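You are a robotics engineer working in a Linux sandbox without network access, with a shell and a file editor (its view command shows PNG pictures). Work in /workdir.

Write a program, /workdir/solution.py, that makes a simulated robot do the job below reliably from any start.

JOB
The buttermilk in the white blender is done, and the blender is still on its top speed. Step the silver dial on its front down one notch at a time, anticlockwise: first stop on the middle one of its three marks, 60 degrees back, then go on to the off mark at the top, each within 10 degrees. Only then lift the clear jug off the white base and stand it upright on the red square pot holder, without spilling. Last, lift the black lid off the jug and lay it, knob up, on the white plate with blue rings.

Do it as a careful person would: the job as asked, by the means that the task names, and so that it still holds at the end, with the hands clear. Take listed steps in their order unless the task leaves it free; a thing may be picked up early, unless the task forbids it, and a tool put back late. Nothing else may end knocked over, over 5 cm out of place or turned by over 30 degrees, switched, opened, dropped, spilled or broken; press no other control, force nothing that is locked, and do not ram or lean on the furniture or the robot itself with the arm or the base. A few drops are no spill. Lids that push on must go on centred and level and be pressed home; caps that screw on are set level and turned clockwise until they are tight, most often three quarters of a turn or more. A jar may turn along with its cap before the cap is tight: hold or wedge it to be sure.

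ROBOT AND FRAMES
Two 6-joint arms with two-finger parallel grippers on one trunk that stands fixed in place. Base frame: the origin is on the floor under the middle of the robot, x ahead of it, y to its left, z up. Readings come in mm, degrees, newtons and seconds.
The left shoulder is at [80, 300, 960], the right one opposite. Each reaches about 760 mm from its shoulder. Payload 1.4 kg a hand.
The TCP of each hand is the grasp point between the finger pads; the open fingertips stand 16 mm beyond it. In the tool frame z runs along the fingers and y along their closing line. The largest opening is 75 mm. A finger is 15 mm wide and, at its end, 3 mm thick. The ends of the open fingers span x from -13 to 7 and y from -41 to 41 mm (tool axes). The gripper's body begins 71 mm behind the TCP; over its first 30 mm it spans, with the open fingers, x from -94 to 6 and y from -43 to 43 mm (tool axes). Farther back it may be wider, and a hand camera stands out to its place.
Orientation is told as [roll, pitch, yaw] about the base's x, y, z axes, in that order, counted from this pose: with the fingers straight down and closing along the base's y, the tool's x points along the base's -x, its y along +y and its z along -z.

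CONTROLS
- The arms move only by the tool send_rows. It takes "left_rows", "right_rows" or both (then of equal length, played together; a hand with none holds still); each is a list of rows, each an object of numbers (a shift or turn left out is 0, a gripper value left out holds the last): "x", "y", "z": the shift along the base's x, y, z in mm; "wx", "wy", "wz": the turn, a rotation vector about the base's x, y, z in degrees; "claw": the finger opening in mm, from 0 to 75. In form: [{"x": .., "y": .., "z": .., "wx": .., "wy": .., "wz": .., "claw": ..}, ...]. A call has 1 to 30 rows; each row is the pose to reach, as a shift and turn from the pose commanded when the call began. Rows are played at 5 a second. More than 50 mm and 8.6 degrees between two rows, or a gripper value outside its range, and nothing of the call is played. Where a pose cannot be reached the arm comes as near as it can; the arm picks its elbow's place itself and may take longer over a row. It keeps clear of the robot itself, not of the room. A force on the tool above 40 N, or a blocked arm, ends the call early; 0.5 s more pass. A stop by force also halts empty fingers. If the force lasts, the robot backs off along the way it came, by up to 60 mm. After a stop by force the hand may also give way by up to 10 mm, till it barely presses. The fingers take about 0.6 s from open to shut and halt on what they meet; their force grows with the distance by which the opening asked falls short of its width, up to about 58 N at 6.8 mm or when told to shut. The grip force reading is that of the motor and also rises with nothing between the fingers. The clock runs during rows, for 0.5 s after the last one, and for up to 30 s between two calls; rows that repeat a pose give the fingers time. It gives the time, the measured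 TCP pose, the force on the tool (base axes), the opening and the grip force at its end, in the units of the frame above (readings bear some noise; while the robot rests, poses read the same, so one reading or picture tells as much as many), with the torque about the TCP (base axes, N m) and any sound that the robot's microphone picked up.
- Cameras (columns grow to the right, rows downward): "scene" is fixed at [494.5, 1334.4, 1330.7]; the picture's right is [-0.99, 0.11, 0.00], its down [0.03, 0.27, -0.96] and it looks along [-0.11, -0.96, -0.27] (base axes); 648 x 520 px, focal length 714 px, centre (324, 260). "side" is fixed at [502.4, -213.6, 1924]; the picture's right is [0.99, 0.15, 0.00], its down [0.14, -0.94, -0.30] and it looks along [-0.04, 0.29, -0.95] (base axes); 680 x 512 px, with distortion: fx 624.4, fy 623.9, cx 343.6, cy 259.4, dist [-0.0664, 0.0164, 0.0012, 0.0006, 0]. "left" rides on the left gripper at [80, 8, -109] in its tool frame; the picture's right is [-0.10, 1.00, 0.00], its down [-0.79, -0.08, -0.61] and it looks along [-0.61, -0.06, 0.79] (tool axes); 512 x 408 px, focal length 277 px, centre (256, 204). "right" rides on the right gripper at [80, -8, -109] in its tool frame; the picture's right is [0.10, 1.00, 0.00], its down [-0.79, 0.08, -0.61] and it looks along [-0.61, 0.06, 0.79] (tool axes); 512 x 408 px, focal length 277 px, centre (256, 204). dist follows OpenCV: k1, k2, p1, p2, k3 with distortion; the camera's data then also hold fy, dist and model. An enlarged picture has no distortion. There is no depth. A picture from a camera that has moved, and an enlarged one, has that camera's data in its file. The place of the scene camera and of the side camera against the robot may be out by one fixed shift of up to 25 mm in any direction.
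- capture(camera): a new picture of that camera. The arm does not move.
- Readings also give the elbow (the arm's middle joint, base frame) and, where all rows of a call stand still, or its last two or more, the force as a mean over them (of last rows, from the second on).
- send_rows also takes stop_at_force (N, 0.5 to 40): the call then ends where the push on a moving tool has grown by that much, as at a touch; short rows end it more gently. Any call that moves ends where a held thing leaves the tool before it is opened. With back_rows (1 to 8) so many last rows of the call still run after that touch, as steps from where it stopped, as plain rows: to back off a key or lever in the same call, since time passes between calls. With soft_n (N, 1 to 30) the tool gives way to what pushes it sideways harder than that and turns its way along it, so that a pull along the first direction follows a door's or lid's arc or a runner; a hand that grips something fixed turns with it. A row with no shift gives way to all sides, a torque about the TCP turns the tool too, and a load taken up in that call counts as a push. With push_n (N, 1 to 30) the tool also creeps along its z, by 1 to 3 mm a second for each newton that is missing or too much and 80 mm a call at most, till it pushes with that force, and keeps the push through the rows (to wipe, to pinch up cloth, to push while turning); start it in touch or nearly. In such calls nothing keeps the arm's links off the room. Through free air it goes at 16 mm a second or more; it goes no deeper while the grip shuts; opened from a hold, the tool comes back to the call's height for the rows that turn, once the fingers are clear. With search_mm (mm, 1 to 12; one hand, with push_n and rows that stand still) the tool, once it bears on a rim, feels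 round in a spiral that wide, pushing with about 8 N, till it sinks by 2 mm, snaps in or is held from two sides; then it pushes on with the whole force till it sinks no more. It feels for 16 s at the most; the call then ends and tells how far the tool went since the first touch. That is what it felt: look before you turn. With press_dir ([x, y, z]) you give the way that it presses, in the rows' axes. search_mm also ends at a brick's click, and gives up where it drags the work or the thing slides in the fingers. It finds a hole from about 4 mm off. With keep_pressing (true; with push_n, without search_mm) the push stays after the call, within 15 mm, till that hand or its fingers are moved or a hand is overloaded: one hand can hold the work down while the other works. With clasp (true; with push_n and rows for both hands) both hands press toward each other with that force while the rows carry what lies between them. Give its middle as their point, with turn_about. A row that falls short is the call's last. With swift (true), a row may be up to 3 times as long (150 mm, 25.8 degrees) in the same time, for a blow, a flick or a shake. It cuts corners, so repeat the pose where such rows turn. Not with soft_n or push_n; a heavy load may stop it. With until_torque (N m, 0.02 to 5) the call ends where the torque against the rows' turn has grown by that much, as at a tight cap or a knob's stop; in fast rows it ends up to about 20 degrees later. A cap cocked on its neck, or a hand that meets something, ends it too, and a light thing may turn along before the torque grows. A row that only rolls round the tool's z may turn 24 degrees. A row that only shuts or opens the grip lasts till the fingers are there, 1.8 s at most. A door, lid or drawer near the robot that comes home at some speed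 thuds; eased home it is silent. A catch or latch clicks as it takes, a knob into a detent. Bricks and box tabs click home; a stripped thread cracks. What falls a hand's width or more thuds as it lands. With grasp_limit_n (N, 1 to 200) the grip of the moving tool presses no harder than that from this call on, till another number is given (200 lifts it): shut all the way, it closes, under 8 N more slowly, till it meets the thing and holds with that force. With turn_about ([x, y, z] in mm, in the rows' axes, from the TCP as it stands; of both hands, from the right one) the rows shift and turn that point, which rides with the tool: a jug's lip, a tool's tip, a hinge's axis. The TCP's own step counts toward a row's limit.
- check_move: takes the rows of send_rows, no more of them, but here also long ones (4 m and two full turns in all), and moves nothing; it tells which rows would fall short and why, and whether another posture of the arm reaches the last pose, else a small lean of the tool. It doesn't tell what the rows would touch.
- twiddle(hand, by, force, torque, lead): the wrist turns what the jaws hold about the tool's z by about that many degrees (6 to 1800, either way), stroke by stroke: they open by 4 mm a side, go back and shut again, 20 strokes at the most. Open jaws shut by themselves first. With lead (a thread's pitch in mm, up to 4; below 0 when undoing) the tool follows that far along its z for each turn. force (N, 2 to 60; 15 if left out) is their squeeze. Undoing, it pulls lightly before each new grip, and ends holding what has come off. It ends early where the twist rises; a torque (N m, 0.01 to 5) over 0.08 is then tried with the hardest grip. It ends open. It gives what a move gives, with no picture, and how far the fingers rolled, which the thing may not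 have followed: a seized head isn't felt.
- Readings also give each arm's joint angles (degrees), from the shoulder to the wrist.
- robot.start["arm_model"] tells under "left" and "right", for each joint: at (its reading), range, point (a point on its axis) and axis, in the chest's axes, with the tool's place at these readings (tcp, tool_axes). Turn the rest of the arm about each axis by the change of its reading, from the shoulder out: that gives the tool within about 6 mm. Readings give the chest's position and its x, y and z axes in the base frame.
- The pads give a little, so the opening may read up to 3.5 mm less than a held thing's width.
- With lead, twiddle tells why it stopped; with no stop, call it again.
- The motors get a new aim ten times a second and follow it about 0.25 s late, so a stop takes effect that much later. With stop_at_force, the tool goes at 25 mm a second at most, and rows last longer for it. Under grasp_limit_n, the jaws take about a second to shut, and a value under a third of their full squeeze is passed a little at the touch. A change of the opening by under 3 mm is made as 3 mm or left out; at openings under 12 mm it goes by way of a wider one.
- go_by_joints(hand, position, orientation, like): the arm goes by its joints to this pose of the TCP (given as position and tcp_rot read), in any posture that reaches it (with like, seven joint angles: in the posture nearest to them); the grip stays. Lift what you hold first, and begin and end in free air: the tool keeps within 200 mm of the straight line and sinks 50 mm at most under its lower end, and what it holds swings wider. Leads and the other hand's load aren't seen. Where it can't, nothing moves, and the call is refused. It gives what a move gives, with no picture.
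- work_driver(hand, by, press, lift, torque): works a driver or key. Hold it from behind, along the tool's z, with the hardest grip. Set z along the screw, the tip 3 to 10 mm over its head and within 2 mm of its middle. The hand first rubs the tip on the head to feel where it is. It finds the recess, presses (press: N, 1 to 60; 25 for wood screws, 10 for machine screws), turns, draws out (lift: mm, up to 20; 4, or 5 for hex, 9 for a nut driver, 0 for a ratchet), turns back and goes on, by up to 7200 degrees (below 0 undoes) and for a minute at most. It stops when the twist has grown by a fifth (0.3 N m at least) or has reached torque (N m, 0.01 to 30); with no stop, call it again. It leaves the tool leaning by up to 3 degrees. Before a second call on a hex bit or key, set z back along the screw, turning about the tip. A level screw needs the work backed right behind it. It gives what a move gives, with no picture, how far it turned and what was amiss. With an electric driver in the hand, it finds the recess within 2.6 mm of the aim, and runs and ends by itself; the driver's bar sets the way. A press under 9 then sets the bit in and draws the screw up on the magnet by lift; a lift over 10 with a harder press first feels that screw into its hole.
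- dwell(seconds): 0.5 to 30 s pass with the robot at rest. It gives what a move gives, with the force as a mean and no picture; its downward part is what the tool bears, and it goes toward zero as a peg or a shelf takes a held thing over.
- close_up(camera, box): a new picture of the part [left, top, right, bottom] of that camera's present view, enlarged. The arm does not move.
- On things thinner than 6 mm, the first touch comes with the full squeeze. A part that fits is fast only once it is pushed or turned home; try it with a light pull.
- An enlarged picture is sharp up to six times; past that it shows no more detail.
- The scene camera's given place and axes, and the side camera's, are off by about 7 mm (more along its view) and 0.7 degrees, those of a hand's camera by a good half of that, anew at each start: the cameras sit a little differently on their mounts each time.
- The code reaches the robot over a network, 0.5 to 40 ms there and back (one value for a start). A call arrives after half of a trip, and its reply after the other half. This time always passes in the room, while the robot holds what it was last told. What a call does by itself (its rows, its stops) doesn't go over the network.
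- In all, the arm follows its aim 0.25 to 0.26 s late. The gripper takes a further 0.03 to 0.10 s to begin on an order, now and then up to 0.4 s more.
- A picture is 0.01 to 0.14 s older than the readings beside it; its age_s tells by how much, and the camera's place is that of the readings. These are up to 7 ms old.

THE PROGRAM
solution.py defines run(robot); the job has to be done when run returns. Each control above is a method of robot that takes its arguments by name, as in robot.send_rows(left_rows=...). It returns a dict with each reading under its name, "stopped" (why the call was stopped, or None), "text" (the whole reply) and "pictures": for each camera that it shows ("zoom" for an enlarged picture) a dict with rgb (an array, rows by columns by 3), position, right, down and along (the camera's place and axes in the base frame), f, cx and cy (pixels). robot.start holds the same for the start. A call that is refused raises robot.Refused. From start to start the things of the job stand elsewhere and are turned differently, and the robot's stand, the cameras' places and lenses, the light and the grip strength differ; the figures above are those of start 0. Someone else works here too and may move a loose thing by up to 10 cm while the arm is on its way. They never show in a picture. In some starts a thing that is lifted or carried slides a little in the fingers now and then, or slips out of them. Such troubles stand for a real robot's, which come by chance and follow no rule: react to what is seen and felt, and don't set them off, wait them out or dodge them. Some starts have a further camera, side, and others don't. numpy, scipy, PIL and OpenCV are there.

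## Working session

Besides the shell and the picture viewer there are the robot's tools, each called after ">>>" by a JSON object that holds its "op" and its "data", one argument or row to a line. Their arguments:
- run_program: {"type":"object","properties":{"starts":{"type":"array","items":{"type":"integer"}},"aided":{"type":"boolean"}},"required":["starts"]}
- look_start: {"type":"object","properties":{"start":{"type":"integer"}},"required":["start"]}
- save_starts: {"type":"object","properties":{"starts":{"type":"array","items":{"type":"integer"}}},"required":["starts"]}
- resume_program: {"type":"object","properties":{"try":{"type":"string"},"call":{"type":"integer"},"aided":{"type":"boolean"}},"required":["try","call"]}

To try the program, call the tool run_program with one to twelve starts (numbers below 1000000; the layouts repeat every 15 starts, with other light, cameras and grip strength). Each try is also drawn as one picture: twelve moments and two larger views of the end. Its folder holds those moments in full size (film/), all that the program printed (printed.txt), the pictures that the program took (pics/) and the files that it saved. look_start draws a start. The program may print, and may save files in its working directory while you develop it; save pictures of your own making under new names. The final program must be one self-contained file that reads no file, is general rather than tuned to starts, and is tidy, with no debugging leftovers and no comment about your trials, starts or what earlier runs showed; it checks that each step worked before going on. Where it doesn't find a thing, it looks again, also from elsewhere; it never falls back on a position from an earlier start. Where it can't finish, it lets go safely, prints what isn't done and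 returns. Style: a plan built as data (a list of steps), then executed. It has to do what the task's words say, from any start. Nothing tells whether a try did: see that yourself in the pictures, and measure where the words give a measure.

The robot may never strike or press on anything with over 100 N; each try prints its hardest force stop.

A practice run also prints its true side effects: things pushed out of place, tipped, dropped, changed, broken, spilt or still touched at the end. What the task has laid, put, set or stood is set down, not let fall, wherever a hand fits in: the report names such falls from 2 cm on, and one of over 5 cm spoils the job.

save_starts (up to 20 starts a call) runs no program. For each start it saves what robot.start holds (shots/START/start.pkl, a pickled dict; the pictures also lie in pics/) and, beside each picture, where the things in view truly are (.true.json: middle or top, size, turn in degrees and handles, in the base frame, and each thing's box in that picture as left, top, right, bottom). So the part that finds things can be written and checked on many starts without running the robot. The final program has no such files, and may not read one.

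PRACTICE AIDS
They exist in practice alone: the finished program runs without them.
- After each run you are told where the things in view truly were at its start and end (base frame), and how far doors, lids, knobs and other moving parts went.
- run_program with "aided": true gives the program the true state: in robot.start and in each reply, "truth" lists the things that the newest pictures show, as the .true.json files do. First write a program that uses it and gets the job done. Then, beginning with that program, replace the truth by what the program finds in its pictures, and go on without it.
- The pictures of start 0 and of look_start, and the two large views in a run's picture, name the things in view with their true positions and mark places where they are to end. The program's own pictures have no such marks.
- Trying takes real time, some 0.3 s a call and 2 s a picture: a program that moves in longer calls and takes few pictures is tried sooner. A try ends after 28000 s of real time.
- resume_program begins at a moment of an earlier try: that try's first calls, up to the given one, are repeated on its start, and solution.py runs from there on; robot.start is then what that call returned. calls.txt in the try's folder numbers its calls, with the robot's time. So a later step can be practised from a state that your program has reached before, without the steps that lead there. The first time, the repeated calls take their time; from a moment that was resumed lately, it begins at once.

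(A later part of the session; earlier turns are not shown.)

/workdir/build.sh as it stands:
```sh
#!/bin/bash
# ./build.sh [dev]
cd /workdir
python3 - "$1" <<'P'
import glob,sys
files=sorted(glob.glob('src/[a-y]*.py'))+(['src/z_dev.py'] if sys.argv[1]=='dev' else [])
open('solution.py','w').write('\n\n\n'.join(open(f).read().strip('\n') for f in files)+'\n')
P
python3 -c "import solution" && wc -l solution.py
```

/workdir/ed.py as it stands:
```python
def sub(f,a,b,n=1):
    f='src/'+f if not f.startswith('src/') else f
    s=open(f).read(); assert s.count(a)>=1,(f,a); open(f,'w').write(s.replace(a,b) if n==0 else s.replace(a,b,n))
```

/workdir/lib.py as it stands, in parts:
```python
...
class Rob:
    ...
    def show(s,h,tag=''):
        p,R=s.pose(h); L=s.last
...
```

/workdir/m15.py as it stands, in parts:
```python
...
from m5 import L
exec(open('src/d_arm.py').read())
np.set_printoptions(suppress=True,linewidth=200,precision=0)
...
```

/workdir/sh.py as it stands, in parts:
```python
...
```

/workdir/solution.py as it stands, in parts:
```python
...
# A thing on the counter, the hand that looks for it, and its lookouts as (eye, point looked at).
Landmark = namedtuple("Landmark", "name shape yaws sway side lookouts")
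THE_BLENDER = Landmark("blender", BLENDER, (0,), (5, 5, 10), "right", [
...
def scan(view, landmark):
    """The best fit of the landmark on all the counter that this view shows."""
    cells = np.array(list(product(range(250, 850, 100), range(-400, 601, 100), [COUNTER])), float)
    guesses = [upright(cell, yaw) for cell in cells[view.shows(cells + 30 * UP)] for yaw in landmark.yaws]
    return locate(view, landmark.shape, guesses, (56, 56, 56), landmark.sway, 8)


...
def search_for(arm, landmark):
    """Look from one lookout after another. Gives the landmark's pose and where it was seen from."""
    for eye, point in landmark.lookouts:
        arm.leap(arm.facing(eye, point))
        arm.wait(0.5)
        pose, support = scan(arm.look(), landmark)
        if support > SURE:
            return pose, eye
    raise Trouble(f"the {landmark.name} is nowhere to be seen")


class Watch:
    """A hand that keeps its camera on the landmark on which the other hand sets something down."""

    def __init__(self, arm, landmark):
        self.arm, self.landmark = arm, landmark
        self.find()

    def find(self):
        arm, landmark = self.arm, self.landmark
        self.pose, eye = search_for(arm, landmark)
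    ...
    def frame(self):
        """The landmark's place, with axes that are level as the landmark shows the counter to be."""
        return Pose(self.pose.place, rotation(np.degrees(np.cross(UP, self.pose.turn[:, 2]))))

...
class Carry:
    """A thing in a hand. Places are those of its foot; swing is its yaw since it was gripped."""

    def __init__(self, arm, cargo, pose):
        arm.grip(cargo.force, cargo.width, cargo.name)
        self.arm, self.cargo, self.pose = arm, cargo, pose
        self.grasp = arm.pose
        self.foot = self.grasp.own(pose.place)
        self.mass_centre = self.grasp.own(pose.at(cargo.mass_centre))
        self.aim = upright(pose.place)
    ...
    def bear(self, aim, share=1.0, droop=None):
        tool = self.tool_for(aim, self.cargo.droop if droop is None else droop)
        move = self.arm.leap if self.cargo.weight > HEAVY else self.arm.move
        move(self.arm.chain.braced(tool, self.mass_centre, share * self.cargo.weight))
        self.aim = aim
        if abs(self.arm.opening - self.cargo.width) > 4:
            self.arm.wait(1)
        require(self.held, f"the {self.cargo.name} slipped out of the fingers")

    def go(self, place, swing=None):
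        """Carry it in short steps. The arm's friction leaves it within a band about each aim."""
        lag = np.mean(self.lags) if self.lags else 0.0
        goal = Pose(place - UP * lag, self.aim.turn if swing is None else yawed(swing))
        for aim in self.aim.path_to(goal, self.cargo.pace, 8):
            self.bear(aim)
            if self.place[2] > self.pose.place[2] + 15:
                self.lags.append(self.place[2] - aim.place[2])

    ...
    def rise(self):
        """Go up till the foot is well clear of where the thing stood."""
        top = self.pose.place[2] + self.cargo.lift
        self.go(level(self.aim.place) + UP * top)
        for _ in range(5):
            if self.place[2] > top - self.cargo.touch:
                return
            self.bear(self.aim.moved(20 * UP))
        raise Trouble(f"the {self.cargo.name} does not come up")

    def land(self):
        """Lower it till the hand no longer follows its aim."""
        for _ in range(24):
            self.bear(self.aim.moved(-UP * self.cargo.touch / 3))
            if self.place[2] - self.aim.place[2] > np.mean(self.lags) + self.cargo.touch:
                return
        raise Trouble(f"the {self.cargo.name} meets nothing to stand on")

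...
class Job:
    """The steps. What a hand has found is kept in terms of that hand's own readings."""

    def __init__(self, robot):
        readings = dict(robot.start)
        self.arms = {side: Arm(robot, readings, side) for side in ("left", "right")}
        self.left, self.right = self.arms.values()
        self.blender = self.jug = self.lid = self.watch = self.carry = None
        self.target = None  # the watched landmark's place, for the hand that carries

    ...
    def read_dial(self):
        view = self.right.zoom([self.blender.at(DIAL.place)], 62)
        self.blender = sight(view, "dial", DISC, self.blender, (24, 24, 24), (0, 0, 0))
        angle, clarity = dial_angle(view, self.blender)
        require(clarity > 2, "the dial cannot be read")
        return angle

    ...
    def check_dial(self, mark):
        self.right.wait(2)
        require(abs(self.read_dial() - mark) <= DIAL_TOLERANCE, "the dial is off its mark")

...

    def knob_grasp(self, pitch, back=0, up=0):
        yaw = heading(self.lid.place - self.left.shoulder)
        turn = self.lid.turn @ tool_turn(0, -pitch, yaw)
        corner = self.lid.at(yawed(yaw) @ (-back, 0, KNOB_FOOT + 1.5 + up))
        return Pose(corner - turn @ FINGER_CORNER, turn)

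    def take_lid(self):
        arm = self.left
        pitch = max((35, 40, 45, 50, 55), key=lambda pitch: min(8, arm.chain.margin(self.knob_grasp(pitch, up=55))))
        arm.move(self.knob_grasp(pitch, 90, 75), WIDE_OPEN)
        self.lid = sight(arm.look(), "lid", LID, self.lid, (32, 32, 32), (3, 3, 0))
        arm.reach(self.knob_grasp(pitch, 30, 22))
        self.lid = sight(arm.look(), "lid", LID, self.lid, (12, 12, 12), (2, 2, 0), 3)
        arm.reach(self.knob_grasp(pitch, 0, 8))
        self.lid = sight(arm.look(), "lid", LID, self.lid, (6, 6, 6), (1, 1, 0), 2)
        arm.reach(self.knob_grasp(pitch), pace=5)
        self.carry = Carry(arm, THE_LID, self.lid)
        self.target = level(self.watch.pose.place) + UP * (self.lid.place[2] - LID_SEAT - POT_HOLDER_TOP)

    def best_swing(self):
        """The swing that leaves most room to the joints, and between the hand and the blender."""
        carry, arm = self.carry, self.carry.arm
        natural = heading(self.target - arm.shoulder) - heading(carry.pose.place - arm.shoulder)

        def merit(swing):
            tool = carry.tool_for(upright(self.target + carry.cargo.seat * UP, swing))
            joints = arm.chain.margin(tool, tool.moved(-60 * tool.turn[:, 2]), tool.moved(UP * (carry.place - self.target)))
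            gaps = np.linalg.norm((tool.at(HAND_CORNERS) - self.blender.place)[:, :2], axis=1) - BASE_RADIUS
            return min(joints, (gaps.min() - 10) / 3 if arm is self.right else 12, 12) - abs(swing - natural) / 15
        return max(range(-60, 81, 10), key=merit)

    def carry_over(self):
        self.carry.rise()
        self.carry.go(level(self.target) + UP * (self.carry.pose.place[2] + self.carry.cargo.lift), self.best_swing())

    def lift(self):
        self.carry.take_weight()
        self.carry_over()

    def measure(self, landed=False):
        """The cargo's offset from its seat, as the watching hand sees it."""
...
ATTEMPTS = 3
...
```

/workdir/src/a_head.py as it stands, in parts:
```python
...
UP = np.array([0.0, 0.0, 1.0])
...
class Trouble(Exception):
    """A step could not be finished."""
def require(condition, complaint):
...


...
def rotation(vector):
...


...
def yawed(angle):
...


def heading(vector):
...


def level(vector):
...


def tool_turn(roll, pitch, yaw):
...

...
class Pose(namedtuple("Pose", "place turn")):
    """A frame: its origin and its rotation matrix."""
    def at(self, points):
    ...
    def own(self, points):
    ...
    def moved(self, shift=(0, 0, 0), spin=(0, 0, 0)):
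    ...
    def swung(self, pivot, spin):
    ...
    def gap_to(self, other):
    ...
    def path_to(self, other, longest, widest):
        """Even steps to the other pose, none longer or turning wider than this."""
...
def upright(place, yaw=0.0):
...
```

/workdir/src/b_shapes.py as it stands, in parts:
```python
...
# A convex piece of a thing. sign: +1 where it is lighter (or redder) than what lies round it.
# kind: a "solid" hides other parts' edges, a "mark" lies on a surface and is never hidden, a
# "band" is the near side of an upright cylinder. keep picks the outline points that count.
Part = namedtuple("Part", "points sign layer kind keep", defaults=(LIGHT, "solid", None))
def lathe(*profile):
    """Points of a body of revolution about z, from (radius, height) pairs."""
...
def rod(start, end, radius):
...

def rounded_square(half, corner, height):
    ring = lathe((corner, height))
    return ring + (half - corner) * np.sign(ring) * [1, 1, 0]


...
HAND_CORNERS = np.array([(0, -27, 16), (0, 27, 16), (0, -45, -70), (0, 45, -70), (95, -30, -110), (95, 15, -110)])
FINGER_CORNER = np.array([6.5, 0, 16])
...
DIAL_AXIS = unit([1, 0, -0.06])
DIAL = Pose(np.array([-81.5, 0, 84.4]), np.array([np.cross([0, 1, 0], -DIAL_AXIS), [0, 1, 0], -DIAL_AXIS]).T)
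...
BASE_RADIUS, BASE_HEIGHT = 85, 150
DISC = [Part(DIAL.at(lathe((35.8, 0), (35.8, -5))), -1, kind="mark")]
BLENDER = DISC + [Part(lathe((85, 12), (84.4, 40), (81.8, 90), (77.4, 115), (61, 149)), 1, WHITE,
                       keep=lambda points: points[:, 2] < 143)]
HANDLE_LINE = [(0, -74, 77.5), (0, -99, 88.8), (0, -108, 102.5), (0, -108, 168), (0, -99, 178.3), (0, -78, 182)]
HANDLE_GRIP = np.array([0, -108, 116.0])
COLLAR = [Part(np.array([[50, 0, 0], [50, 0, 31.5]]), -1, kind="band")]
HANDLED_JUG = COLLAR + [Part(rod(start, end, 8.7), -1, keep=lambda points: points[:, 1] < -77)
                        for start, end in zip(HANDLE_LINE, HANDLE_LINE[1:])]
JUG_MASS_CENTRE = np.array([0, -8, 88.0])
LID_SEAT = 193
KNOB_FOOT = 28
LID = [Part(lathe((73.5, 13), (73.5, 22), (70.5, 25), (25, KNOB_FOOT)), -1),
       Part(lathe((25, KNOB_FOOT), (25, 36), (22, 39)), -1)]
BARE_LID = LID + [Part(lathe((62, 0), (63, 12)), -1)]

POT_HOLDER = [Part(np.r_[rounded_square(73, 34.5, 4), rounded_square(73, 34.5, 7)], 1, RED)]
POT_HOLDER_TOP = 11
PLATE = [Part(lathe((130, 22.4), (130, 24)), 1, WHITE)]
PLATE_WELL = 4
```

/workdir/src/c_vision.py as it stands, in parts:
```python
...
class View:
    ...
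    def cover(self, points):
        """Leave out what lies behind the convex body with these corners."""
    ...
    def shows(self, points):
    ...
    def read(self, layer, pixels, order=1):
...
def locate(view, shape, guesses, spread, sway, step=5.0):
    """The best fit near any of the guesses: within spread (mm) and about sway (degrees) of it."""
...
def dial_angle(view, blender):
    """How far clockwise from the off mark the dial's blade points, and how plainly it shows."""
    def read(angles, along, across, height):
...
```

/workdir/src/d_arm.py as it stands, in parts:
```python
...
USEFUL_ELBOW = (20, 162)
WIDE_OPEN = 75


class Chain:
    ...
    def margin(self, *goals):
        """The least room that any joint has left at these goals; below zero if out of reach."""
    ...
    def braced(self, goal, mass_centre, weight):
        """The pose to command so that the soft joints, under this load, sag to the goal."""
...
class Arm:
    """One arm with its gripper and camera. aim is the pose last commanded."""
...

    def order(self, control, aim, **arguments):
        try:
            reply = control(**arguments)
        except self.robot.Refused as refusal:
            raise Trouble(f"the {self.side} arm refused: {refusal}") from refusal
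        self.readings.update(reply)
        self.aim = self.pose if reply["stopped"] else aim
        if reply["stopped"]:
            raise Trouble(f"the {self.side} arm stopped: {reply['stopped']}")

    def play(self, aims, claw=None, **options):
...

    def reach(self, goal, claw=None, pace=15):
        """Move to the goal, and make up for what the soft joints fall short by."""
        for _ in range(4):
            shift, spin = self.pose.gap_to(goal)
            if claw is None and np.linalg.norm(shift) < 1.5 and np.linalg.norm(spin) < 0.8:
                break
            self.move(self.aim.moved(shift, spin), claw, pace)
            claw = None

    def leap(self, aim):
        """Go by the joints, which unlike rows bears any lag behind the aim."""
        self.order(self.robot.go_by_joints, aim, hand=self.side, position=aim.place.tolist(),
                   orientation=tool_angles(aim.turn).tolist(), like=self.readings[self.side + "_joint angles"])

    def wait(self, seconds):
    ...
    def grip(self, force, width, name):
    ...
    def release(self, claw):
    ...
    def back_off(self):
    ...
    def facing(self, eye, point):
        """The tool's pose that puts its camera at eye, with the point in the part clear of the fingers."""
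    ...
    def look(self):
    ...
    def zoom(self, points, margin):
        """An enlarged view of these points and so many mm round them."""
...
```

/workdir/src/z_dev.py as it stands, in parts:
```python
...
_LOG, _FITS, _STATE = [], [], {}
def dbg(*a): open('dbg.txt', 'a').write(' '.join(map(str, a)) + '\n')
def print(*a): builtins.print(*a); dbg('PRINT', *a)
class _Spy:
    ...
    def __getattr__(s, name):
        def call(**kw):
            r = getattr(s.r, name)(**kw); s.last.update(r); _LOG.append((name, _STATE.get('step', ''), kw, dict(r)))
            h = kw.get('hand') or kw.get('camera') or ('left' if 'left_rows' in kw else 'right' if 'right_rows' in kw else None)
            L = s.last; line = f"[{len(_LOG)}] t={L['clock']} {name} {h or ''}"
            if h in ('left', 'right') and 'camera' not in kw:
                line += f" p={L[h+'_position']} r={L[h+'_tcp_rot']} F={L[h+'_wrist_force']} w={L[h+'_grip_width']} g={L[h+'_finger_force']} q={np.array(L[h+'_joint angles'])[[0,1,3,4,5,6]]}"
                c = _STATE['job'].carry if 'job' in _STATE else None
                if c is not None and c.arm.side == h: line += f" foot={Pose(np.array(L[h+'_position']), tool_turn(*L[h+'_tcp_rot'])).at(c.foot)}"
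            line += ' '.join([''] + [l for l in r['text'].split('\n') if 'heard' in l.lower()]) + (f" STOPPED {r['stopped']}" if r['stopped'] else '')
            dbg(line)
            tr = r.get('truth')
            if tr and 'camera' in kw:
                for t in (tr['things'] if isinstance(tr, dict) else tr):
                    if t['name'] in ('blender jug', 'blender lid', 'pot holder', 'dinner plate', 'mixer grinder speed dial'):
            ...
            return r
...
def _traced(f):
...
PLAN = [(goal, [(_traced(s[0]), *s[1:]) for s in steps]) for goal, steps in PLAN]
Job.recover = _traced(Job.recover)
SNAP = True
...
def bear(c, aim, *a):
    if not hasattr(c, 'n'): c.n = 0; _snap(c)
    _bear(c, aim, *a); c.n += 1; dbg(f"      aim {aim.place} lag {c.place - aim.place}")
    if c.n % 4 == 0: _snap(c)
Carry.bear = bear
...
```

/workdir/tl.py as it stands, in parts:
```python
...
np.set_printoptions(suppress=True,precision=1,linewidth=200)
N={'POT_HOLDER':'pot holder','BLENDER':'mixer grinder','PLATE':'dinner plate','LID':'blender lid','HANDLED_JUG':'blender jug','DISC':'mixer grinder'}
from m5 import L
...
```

View /workdir/v/a.png

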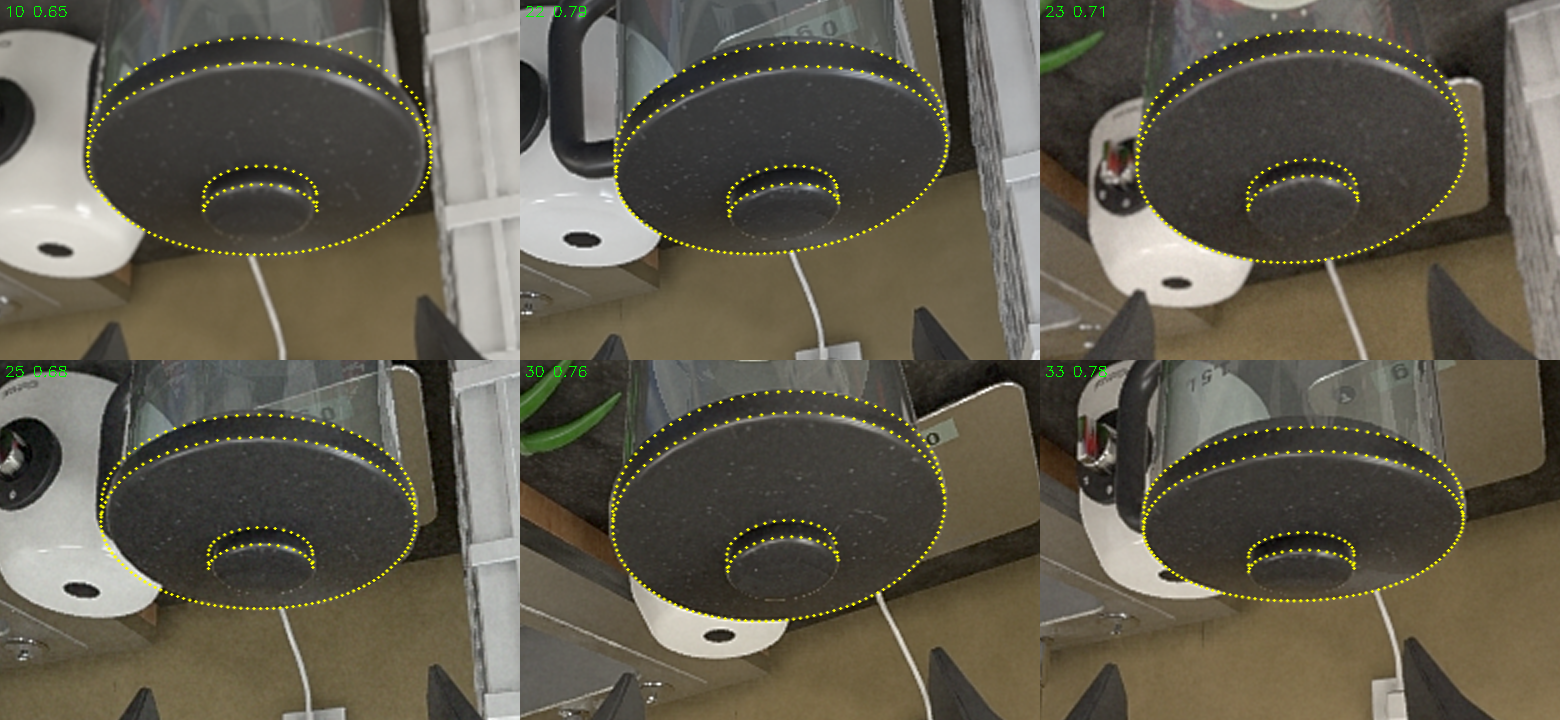

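```bash
cd /workdir; cp -r src src_ctx4; python3 - <<'E'
from ed import sub
# shapes
sub('b_shapes.py','''# kind: a "solid" hides other parts' edges, a "mark" lies on a surface and is never hidden, a
# "band" is the near side of an upright cylinder. keep picks the outline points that count.''',
'''# kind: a "solid" hides other solids' edges, a "mark" lies on a surface, a "band" is the near
# side of an upright cylinder. keep picks the outline points that count.''')
sub('b_shapes.py','''def rounded_square(''','''def dark_band(radius, bottom, top, keep=None):
    return Part(np.array([[radius, 0, bottom], [radius, 0, top]], float), -1, kind="band", keep=keep)


def rounded_square(''')
sub('b_shapes.py','''COLLAR = [Part(np.array([[50, 0, 0], [50, 0, 31.5]]), -1, kind="band")]
HANDLED_JUG = COLLAR + [Part(rod(start, end, 8.7), -1, keep=lambda points: points[:, 1] < -77)
                        for start, end in zip(HANDLE_LINE, HANDLE_LINE[1:])]
''','''HANDLE = [Part(rod(start, end, 8.7), -1, keep=lambda points: points[:, 1] < -77)
          for start, end in zip(HANDLE_LINE, HANDLE_LINE[1:])]
COLLAR = [dark_band(50, 0, 31.5)]
JUG = COLLAR + HANDLE
''')
sub('b_shapes.py','''LID = [Part(lathe((73.5, 13), (73.5, 22), (70.5, 25), (25, KNOB_FOOT)), -1),
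       Part(lathe((25, KNOB_FOOT), (25, 36), (22, 39)), -1)]
BARE_LID = LID + [Part(lathe((62, 0), (63, 12)), -1)]
''','''LID_TOP = lathe((73.5, 13), (73.5, 22), (70.5, 25), (25, KNOB_FOOT))
LID = [Part(LID_TOP, -1), Part(lathe((25, KNOB_FOOT), (25, 36), (22, 39)), -1),
       dark_band(73.5, 13, 22, keep=lambda points: points[:, 2] > 21.9), dark_band(25, KNOB_FOOT, 36)]
LID_FOOT = [Part(LID_TOP, -1, keep=lambda points: points[:, 2] < 21), Part(lathe((62, 0), (63, 12)), -1)]
''')
# arm
s=open('src/d_arm.py').read(); a=s.index('    def reach('); b=s.index('    def leap(')
open('src/d_arm.py','w').write(s[:a]+'''    def reach(self, goal, stride=30):
        """Go to the goal in strides, each making up for what the soft joints have fallen short by."""
        for waypoint in self.pose.path_to(goal, stride, 15) + [goal] * 3:
            shift, spin = self.pose.gap_to(waypoint)
            if np.linalg.norm(shift) > 1.5 or np.linalg.norm(spin) > 0.8:
                self.move(self.aim.moved(shift, spin), pace=15)
            require(np.linalg.norm(self.aim.place - self.pose.place) < HELD_UP, f"the {self.side} hand is held up")

'''+s[b:])
sub('d_arm.py','WIDE_OPEN = 75\n','HELD_UP = 45  # a lag behind the aim that friction alone does not explain\nWIDE_OPEN = 75\n')
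E
cat > src/e_job.py <<'E'
# ---------------------------------------------------------------- finding and watching

COUNTER = 800
SURE, LIKELY = 0.7, 0.55

# A thing on the counter, the hand that looks for it, and its lookouts as (eye, point looked at).
Landmark = namedtuple("Landmark", "name shape yaws sway least side lookouts")
THE_BLENDER = Landmark("blender", BLENDER, (0,), (5, 5, 10), SURE, "right", [
    ((270, -100, 1020), (620, -60, 900)), ((280, -250, 1060), (660, -120, 900)), ((280, -10, 1060), (660, 0, 900))])
THE_POT_HOLDER = Landmark("pot holder", POT_HOLDER, (0, 30, 60), (6, 6, 20), SURE, "left", [
    ((230, 370, 1070), (510, 110, 810)), ((240, 340, 1130), (520, -30, 810)), ((240, 380, 1130), (540, 260, 810))])
THE_PLATE = Landmark("plate", PLATE, (0,), (6, 6, 0), SURE, "right", [
    ((300, -160, 1100), (340, 350, 810)), ((280, -130, 1160), (440, 400, 810)), ((300, -130, 1160), (270, 400, 810))])
THE_FALLEN_LID = Landmark("lid", LID, (0,), (8, 8, 0), LIKELY, "left", [
    ((220, 400, 1070), (370, 320, 810)), ((230, 370, 1070), (450, 190, 810)), ((230, 300, 1070), (440, 430, 810))])


class Astray(Trouble):
    """A thing is not, or no longer, where it should be."""


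def scan(view, landmark):
    """The best fit of the landmark on all the counter that this view shows."""
    cells = np.array(list(product(range(250, 850, 100), range(-400, 601, 100), [COUNTER])), float)
    guesses = [upright(cell, yaw) for cell in cells[view.shows(cells + 30 * UP)] for yaw in landmark.yaws]
    return locate(view, landmark.shape, guesses, (56, 56, 56), landmark.sway, 8)


def search_for(arm, landmark):
    """Look from one lookout after another. Gives the landmark's pose and where it was seen from."""
    for eye, point in landmark.lookouts:
        arm.leap(arm.facing(eye, point))
        arm.wait(0.5)
        pose, support = scan(arm.look(), landmark)
        if support > landmark.least:
            return pose, eye
    raise Trouble(f"the {landmark.name} is nowhere to be seen")


def seek(arm, shape, guesses, sway, viewpoints, claw):
    """Look near the guesses from one viewpoint after another. Gives the pose, or None."""
    for viewpoint in viewpoints:
        arm.move(viewpoint, claw)
        pose, support = locate(arm.look(), shape, guesses, (40, 40, 40), sway, 4)
        if support > LIKELY:
            return pose
    return None


def sight(view, name, shape, guess, spread, sway, step=4):
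    """A closer fit of a thing that has been found before."""
    pose, support = locate(view, shape, [guess], spread, sway, step)
    require(support > LIKELY, f"the {name} is not where it was seen")
    return pose


class Watch:
    """A hand that keeps its camera on the landmark on which the other hand sets something down."""

    def __init__(self, arm, landmark):
        self.arm, self.landmark = arm, landmark
        self.find()

    def find(self):
        arm, landmark = self.arm, self.landmark
        self.pose, eye = search_for(arm, landmark)
        arm.leap(arm.facing(eye, self.pose.place + 25 * UP))
        arm.wait(0.5)
        self.pose = sight(arm.zoom(self.rim, 30), landmark.name, landmark.shape, self.pose, (24, 24, 24), landmark.sway)

    @property
    def rim(self):
        return self.pose.at(self.landmark.shape[0].points)

    @property
    def frame(self):
        """The landmark's place, with axes that are level as the landmark shows the counter to be."""
        return Pose(self.pose.place, rotation(np.degrees(np.cross(UP, self.pose.turn[:, 2]))))

    def confirm(self, view):
        pose, support = locate(view, self.landmark.shape, [self.pose], (12, 12, 0), (0, 0, self.landmark.sway[2]), 4)
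        if support < SURE:
            raise Astray(f"the {self.landmark.name} has been moved")
        self.pose = pose

    def spot(self, cargo, offset, spread):
        """The cargo's offset from the landmark, expected about here. None if it does not show."""
        guess = Pose(self.frame.at(offset), self.frame.turn)
        view = self.arm.zoom([*self.rim, *guess.at(lathe((cargo.radius, 0), (cargo.radius, 35)))], 30)
        pose, support = locate(view, cargo.shape, [guess], spread, (4, 4, 0), 4)
        view.cover((pose if support > LIKELY else guess).at(lathe((cargo.radius, -5), (cargo.radius + 15, 200))))
        self.confirm(view)
        return self.frame.own(pose.place) if support > LIKELY else None


# ---------------------------------------------------------------- carrying

# weight: N. width: of the part gripped. claw: the opening that lets it go. droop: how far the load
# rolls the hand beyond its readings. pace: the longest step of a carry. lift: the carry's height.
# seat: the foot's height over the counter at the end. heights: where the way down pauses for a
# look. touch: the lag that tells of a landing.
Cargo = namedtuple("Cargo", "name shape radius weight mass_centre width claw droop pace lift seat heights touch")
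THE_JUG = Cargo("jug", COLLAR, 56, 9.6, JUG_MASS_CENTRE, 17, 38, 2, 25, 70, POT_HOLDER_TOP, (110, 45), 26)
THE_LID = Cargo("lid", LID_FOOT, 76, 1.0, 20 * UP, 50, WIDE_OPEN, 0, 200, 45, PLATE_WELL, (45, 25), 9)

HEAVY = 4
FULL_GRIP = 200


class Carry:
    """A thing in a hand. Places are those of its foot; swing is its yaw since it was gripped."""

    def __init__(self, arm, cargo, pose):
        arm.grip(FULL_GRIP, cargo.width, cargo.name)
        self.arm, self.cargo, self.pose = arm, cargo, pose
        self.grasp = arm.pose
        self.foot = self.grasp.own(pose.place)
        self.mass_centre = self.grasp.own(pose.at(cargo.mass_centre))
        self.aim = upright(pose.place)
        self.lags = []

    @property
    def place(self):
        return self.arm.pose.at(self.foot)

    @property
    def held(self):
        return self.arm.opening > self.cargo.width / 2

    @property
    def lag(self):
        """How far above its aim the thing hangs in free air."""
        return np.mean(self.lags) if self.lags else 0.0

    def tool_for(self, aim, droop=0.0):
        turn = aim.turn @ rotation(self.pose.turn[:, 0] * droop) @ self.grasp.turn
        return Pose(aim.place - turn @ self.foot, turn)

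    def bear(self, aim, share=1.0):
        """Aim the hand so that, with this share of the thing's weight on it, the thing is at aim."""
        tool = self.tool_for(aim, share * self.cargo.droop)
        move = self.arm.leap if self.cargo.weight > HEAVY else self.arm.move
        move(self.arm.chain.braced(tool, self.mass_centre, share * self.cargo.weight))
        self.aim = aim
        if abs(self.arm.opening - self.cargo.width) > 4:
            self.arm.wait(1)
        require(self.held, f"the {self.cargo.name} slipped out of the fingers")

    def go(self, place, swing=None):
        """Carry it in short steps. The arm's friction leaves it within a band about each aim."""
        goal = Pose(place - UP * self.lag, self.aim.turn if swing is None else yawed(swing))
        for aim in self.aim.path_to(goal, self.cargo.pace, 8):
            self.bear(aim)
            if self.place[2] > self.pose.place[2] + 15:
                self.lags.append(self.place[2] - aim.place[2])

    def take_weight(self):
        for share in (0.45, 0.9):
            self.bear(self.aim, share)

    def rise(self):
        """Go up till the foot is well clear of where the thing stood."""
        top = self.pose.place[2] + self.cargo.lift
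        self.go(level(self.aim.place) + UP * top)
        for _ in range(5):
            if self.place[2] > top - self.cargo.touch:
                return
            self.bear(self.aim.moved(20 * UP))
        raise Trouble(f"the {self.cargo.name} does not come up")

    def land(self):
        """Lower it till the hand no longer follows its aim."""
        for _ in range(24):
            self.bear(self.aim.moved(-UP * self.cargo.touch / 3))
            if self.place[2] - self.aim.place[2] > self.lag + self.cargo.touch:
                return
        raise Trouble(f"the {self.cargo.name} meets nothing to stand on")

    def let_go(self):
        """Hand over the weight and open. Gives the thing's pose."""
        for share in (0.5, 0.0):
            self.bear(Pose(self.place, self.aim.turn), share)
        rest = Pose(self.place, self.aim.turn @ self.pose.turn)
        self.arm.release(self.cargo.claw)
        return rest


# ---------------------------------------------------------------- the job

DIAL_TOLERANCE = 5
ON_TARGET = 18


class Job:
    """The steps. What a hand has found is kept in terms of that hand's own readings."""

    def __init__(self, robot):
        readings = dict(robot.start)
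        self.arms = {side: Arm(robot, readings, side) for side in ("left", "right")}
        self.left, self.right = self.arms.values()
        self.blender = self.jug = self.lid = self.watch = self.carry = None
        self.target = None  # the watched landmark's place, for the hand that carries

    def rest(self, *sides):
        for side in sides:
            arm = self.arms[side]
            arm.move(Pose(np.array([340, np.sign(arm.shoulder[1]) * 320, 1110]), tool_turn(0, -30, 0)), WIDE_OPEN)

    def find_blender(self):
        if self.blender is None:
            self.blender, _ = search_for(self.right, THE_BLENDER)

    def watch_over(self, landmark):
        self.watch = Watch(self.arms[landmark.side], landmark)

    # The dial

    def read_dial(self):
        view = self.right.zoom([self.blender.at(DIAL.place)], 62)
        self.blender = sight(view, "dial", DISC, self.blender, (24, 24, 24), (0, 0, 0))
        angle, clarity = dial_angle(view, self.blender)
        require(clarity > 2, "the dial cannot be read")
        return angle

    def dial_grasp(self, roll, distance=0):
        tool = Pose(self.blender.at(DIAL.at((4, 0, 21 + distance))), self.blender.turn @ tool_turn(0, -57, 0))
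        return tool.swung(self.blender.at(DIAL.place), self.blender.turn @ DIAL_AXIS * roll)

    def turn_dial(self, mark):
        arm = self.right
        arm.move(self.dial_grasp(0, 75), 55)
        excess = np.clip(self.read_dial() - mark, -65, 65)
        if abs(excess) <= DIAL_TOLERANCE:
            return
        arm.reach(self.dial_grasp(excess / 2, 45))
        self.read_dial()
        arm.reach(self.dial_grasp(excess / 2), 8)
        arm.grip(25, 33, "dial")
        centre, axis = self.blender.at(DIAL.place), self.blender.turn @ DIAL_AXIS
        arm.play([arm.aim.swung(centre, -axis * angle) for angle in np.linspace(0, excess, 14)[1:]])
        arm.release(55)
        arm.move(arm.aim.moved(-55 * axis), pace=15)

    def check_dial(self, mark):
        self.right.wait(2)
        require(abs(self.read_dial() - mark) <= DIAL_TOLERANCE, "the dial is off its mark")

    # Taking the jug and the lid

    def find_jug(self):
        if self.jug is None:
            self.jug = Pose(self.blender.at(BASE_HEIGHT * UP), self.blender.turn)
        guesses = [self.jug.moved(spin=UP * yaw) for yaw in (-15, 0, 15)]
        viewpoints = [Pose(self.jug.at(place), self.jug.turn @ tool_turn(0, -70, 0))
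                      for place in ((-150, -120, 120), (-170, -170, 170), (-190, -80, 150))]
        pose = seek(self.right, JUG, guesses, (2, 2, 10), viewpoints, THE_JUG.claw)
        require(pose is not None, "the jug is nowhere to be seen")
        self.jug = pose

    def handle_grasp(self, pitch, distance=0):
        return Pose(self.jug.at(HANDLE_GRIP + (4 - distance, 0, 0)), self.jug.turn @ tool_turn(0, -pitch, 5))

    def take_jug(self):
        arm = self.right
        pitch = max((85, 90), key=lambda pitch: min(5, arm.chain.margin(self.handle_grasp(pitch).moved(70 * UP))))
        arm.reach(self.handle_grasp(pitch, 70))
        self.jug = sight(arm.look(), "jug", JUG, self.jug, (3, 14, 14), (1, 0.5, 1), 3)
        arm.reach(self.handle_grasp(pitch, 35), 12)
        self.jug = sight(arm.look(), "handle", HANDLE, self.jug, (1, 6, 6), (0, 0, 0), 2)
        arm.reach(self.handle_grasp(pitch), 8)
        self.carry = Carry(arm, THE_JUG, self.jug)

    def knob_grasp(self, back=0, up=0):
        """The finger's corner goes just over the lid, at the tool's pitch that suits the joints best."""
        yaw = heading(self.lid.place - self.left.shoulder)

        def grasp(pitch, back, up):
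            turn = self.lid.turn @ tool_turn(0, -pitch, yaw)
            return Pose(self.lid.at(yawed(yaw) @ (-back, 0, KNOB_FOOT + 1.5 + up)) - turn @ FINGER_CORNER, turn)
        return grasp(self.knob_pitch, back, up)

    def find_lid(self):
        pass
E
git status 2>/dev/null | head -1; python3 sh.py 019 22 recover rest 'TRUE (pot|dinner|mixer|blender jug)' | grep TRUE | head -3; ls runs/019_start22/film
```

```text
00_0s.png
01_16s.png
02_28s.png
03_44s.png
04_69s.png
05_81s.png
06_98s.png
07_110s.png
08_129s.png
09_153s.png
10_172s.png
11_203s.png
```

```bash
cd /workdir; python3 - <<'E'
s=open('src/e_job.py').read(); a=s.index('    def knob_grasp(')
s=s[:a]+'''    def knob_grasp(self, pitch, back=0, up=0):
        yaw = heading(self.lid.place - self.left.shoulder)
        turn = self.lid.turn @ tool_turn(0, -pitch, yaw)
        corner = self.lid.at(yawed(yaw) @ (-back, 0, KNOB_FOOT + 1.5 + up))
        return Pose(corner - turn @ FINGER_CORNER, turn)

    def knob_pitch(self):
        def room(pitch):
            return min(8, self.left.chain.margin(self.knob_grasp(pitch, up=55)))
        return max((35, 40, 45, 50, 55), key=room)

    def seek_lid(self):
        pitch = self.knob_pitch()
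        viewpoints = [self.knob_grasp(pitch, 90, 75), self.knob_grasp(pitch - 12, 50, 90)]
        return seek(self.left, LID, [self.lid], (5, 5, 0), viewpoints, WIDE_OPEN)

    def find_lid(self):
        """Look where the lid was left, and failing that all over the counter."""
        pose = self.seek_lid()
        if pose is None:
            self.rest("left")
            self.lid, _ = search_for(self.left, THE_FALLEN_LID)
            pose = self.seek_lid()
        require(pose is not None, "the lid is nowhere to be seen")
        self.lid = pose

    def take_lid(self):
        arm, pitch = self.left, self.knob_pitch()
        arm.reach(self.knob_grasp(pitch, 30, 25))
        self.lid = sight(arm.look(), "lid", LID, self.lid, (15, 15, 15), (2, 2, 0), 3)
        arm.reach(self.knob_grasp(pitch, 0, 8), 10)
        self.lid = sight(arm.look(), "lid", LID, self.lid, (6, 6, 6), (1, 1, 0), 2)
        arm.reach(self.knob_grasp(pitch), 4)
        self.carry = Carry(arm, THE_LID, self.lid)

    # Carrying and setting down

    def watch_over(self, landmark):
        self.watch = Watch(self.arms[landmark.side], landmark)
        self.target = level(self.watch.pose.place) + COUNTER * UP

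    def relate_to_blender(self):
        """Put the target in the right hand's terms, by way of the blender that both hands see."""
        seen, support = scan(self.left.look(), THE_BLENDER)
        offset = seen.own(self.watch.pose.place) if support > SURE else self.blender.own(self.target)
        self.target = self.blender.at(level(offset))

    def best_swing(self):
        """The swing that leaves most room to the joints, and between the hand and the blender."""
        carry, arm = self.carry, self.carry.arm
        natural = heading(self.target - arm.shoulder) - heading(carry.pose.place - arm.shoulder)

        def merit(swing):
            tool = carry.tool_for(upright(self.target + carry.cargo.seat * UP, swing))
            above = tool.moved(UP * (carry.place - self.target))
            room = min(12, arm.chain.margin(tool, tool.moved(-60 * tool.turn[:, 2]), above))
            if carry.cargo is THE_JUG:
                gaps = np.linalg.norm((tool.at(HAND_CORNERS) - self.blender.place)[:, :2], axis=1) - BASE_RADIUS
                room = min(room, (gaps.min() - 10) / 3)
            return room - abs(swing - natural) / 15
        return max(range(-60, 81, 10), key=merit)

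    def carry_over(self):
        carry = self.carry
        carry.rise()
        carry.go(level(self.target) + UP * (carry.pose.place[2] + carry.cargo.lift), self.best_swing())

    def lift(self):
        self.carry.take_weight()
        self.carry_over()

    def measure(self, landed=False):
        """The cargo's offset from its seat, as the watching hand sees it."""
        carry, seat = self.carry, self.carry.cargo.seat * UP
        carry.arm.wait(0.5)
        offset = carry.place - self.target
        if landed:
            offset = self.watch.spot(carry.cargo, level(offset) + seat, (24, 24, 2))
        else:
            offset = self.watch.spot(carry.cargo, offset, (40, 40, 40))
        if offset is not None:
            self.target = carry.place - offset
        return carry.place - self.target - seat

    def lower(self):
        carry, cargo = self.carry, self.carry.cargo
        self.watch.confirm(self.watch.arm.zoom(self.watch.rim, 30))
        for height in cargo.heights + cargo.heights[-1:] * 3:
            carry.go(self.target + UP * (cargo.seat + height))
            miss = level(self.measure())
            if height == cargo.heights[-1] and np.linalg.norm(miss) < 8:
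                break
        carry.bear(carry.aim.moved(-miss))
        carry.land()
        if np.linalg.norm(self.measure(landed=True)) > ON_TARGET:
            raise Astray(f"the {cargo.name} has come down beside its place")

    def set_down(self):
        """Bring the cargo down on the landmark, and follow the landmark if it is moved meanwhile."""
        for _ in range(ATTEMPTS):
            try:
                return self.lower()
            except Astray as trouble:
                print(f"Looking again: {trouble}.")
            self.carry.rise()
            before = self.watch.pose.place
            self.watch.find()
            self.target = self.target + level(self.watch.pose.place - before)
            self.carry_over()
        raise Trouble(f"the {self.carry.cargo.name} does not come to rest on the {self.watch.landmark.name}")

    def leave(self, pose):
        """Note where the hand has left its cargo."""
        if self.carry.cargo is THE_JUG:
            self.jug = pose
        else:
            self.lid = pose
        self.carry = None

    def release(self):
        arm = self.carry.arm
        self.leave(self.carry.let_go())
        arm.back_off()

    def check_placed(self, cargo):
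        offset = self.watch.spot(cargo, cargo.seat * UP, (24, 24, 1))
        require(offset is not None and np.linalg.norm(level(offset)) < ON_TARGET,
                f"the {cargo.name} is not squarely on the {self.watch.landmark.name}")
        if cargo is THE_JUG:
            top = self.watch.frame.at(offset + LID_SEAT * UP)
            self.lid = upright(level(top) + UP * (COUNTER + cargo.seat + LID_SEAT))

    # After trouble

    def put_down(self):
        """Free the hand that carries. What has slipped out is expected at the nearer end of its way."""
        carry = self.carry
        if carry is None:
            return
        seat = Pose(self.target + carry.cargo.seat * UP, carry.aim.turn @ carry.pose.turn)
        gone, to_go = (np.linalg.norm(level(end.place - carry.place)) for end in (carry.pose, seat))
        if not carry.held:
            return self.leave(carry.pose if gone < to_go else seat)
        if gone > ON_TARGET:
            self.carry_over()
            carry.go(seat.place + UP * carry.cargo.heights[-1])
        carry.land()
        self.release()

    def withdraw(self):
        for arm in self.arms.values():
            if arm.gripping:
                arm.release(min(WIDE_OPEN, arm.opening + 20))
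            arm.back_off()
        self.blender = None


PLAN = [
    ("raise the hands", [(Job.rest, "left", "right")]),
    ("turn the dial to its middle mark", [(Job.find_blender,), (Job.turn_dial, 60), (Job.check_dial, 60)]),
    ("turn the dial to the off mark", [(Job.find_blender,), (Job.turn_dial, 0), (Job.check_dial, 0)]),
    ("stand the jug on the pot holder", [
        (Job.find_blender,), (Job.watch_over, THE_POT_HOLDER), (Job.relate_to_blender,), (Job.find_jug,),
        (Job.take_jug,), (Job.lift,), (Job.set_down,), (Job.release,), (Job.check_placed, THE_JUG)]),
    ("lay the lid on the plate", [
        (Job.rest, "right"), (Job.watch_over, THE_PLATE), (Job.find_lid,),
        (Job.take_lid,), (Job.lift,), (Job.set_down,), (Job.release,), (Job.check_placed, THE_LID)]),
    ("take the hands clear", [(Job.rest, "left", "right")]),
]
RECOVERY = [(Job.put_down,), (Job.withdraw,), (Job.rest, "left", "right")]


def attempt(job, steps):
    try:
        for step, *arguments in steps:
            step(job, *arguments)
    except Trouble as trouble:
        print(f"Trouble: {trouble}.")
        return False
    return True


def accomplish(job, steps):
    """Try the steps a few times; after each trouble the hands are freed and drawn away."""
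    for _ in range(ATTEMPTS):
        if attempt(job, steps):
            return True
        if not any(attempt(job, RECOVERY) for _ in range(ATTEMPTS)):
            break
    return False


def run(robot):
    job = Job(robot)
    for index, (_, steps) in enumerate(PLAN):
        if not accomplish(job, steps):
            print("Not done: " + "; ".join(goal for goal, _ in PLAN[index:]) + ".")
            return
    print("Done.")
'''
s=s.replace('''    def watch_over(self, landmark):
        self.watch = Watch(self.arms[landmark.side], landmark)

    # The dial''','''    # The dial''').replace("ON_TARGET = 18\n","ON_TARGET = 18\nATTEMPTS = 4\n")
open('src/e_job.py','w').write(s)
from ed import sub
sub('d_arm.py','''    def order(''','''    @property
    def gripping(self):
        return self.readings[self.side + "_finger_force"] > 5

    def order(''')
sub('z_dev.py',"Job.recover = _traced(Job.recover)","RECOVERY = [(_traced(s[0]), *s[1:]) for s in RECOVERY]\n_reach = Arm.reach\ndef reach(a, goal, stride=30):\n    _STATE['reach'] = (a, goal); _reach(a, goal, stride); _STATE['reach'] = None\n    dbg(f'    reached miss {a.pose.place - goal.place} lag {a.aim.place - a.pose.place}')\nArm.reach = reach")
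sub('z_dev.py',"HANDLED_JUG","JUG",0)
sub('z_dev.py',"            dbg(line)\n","            if _STATE.get('reach'): line += f\" to_go {_STATE['reach'][1].place - L[h+'_position']}\"\n            dbg(line)\n")
sub('z_dev.py',"if c.n % 4 == 0","if c.n % 8 == 0")
E
sed -i 's/^def dbg/def dbg/' src/z_dev.py; ./build.sh dev
```

```text
1073 solution.py
```

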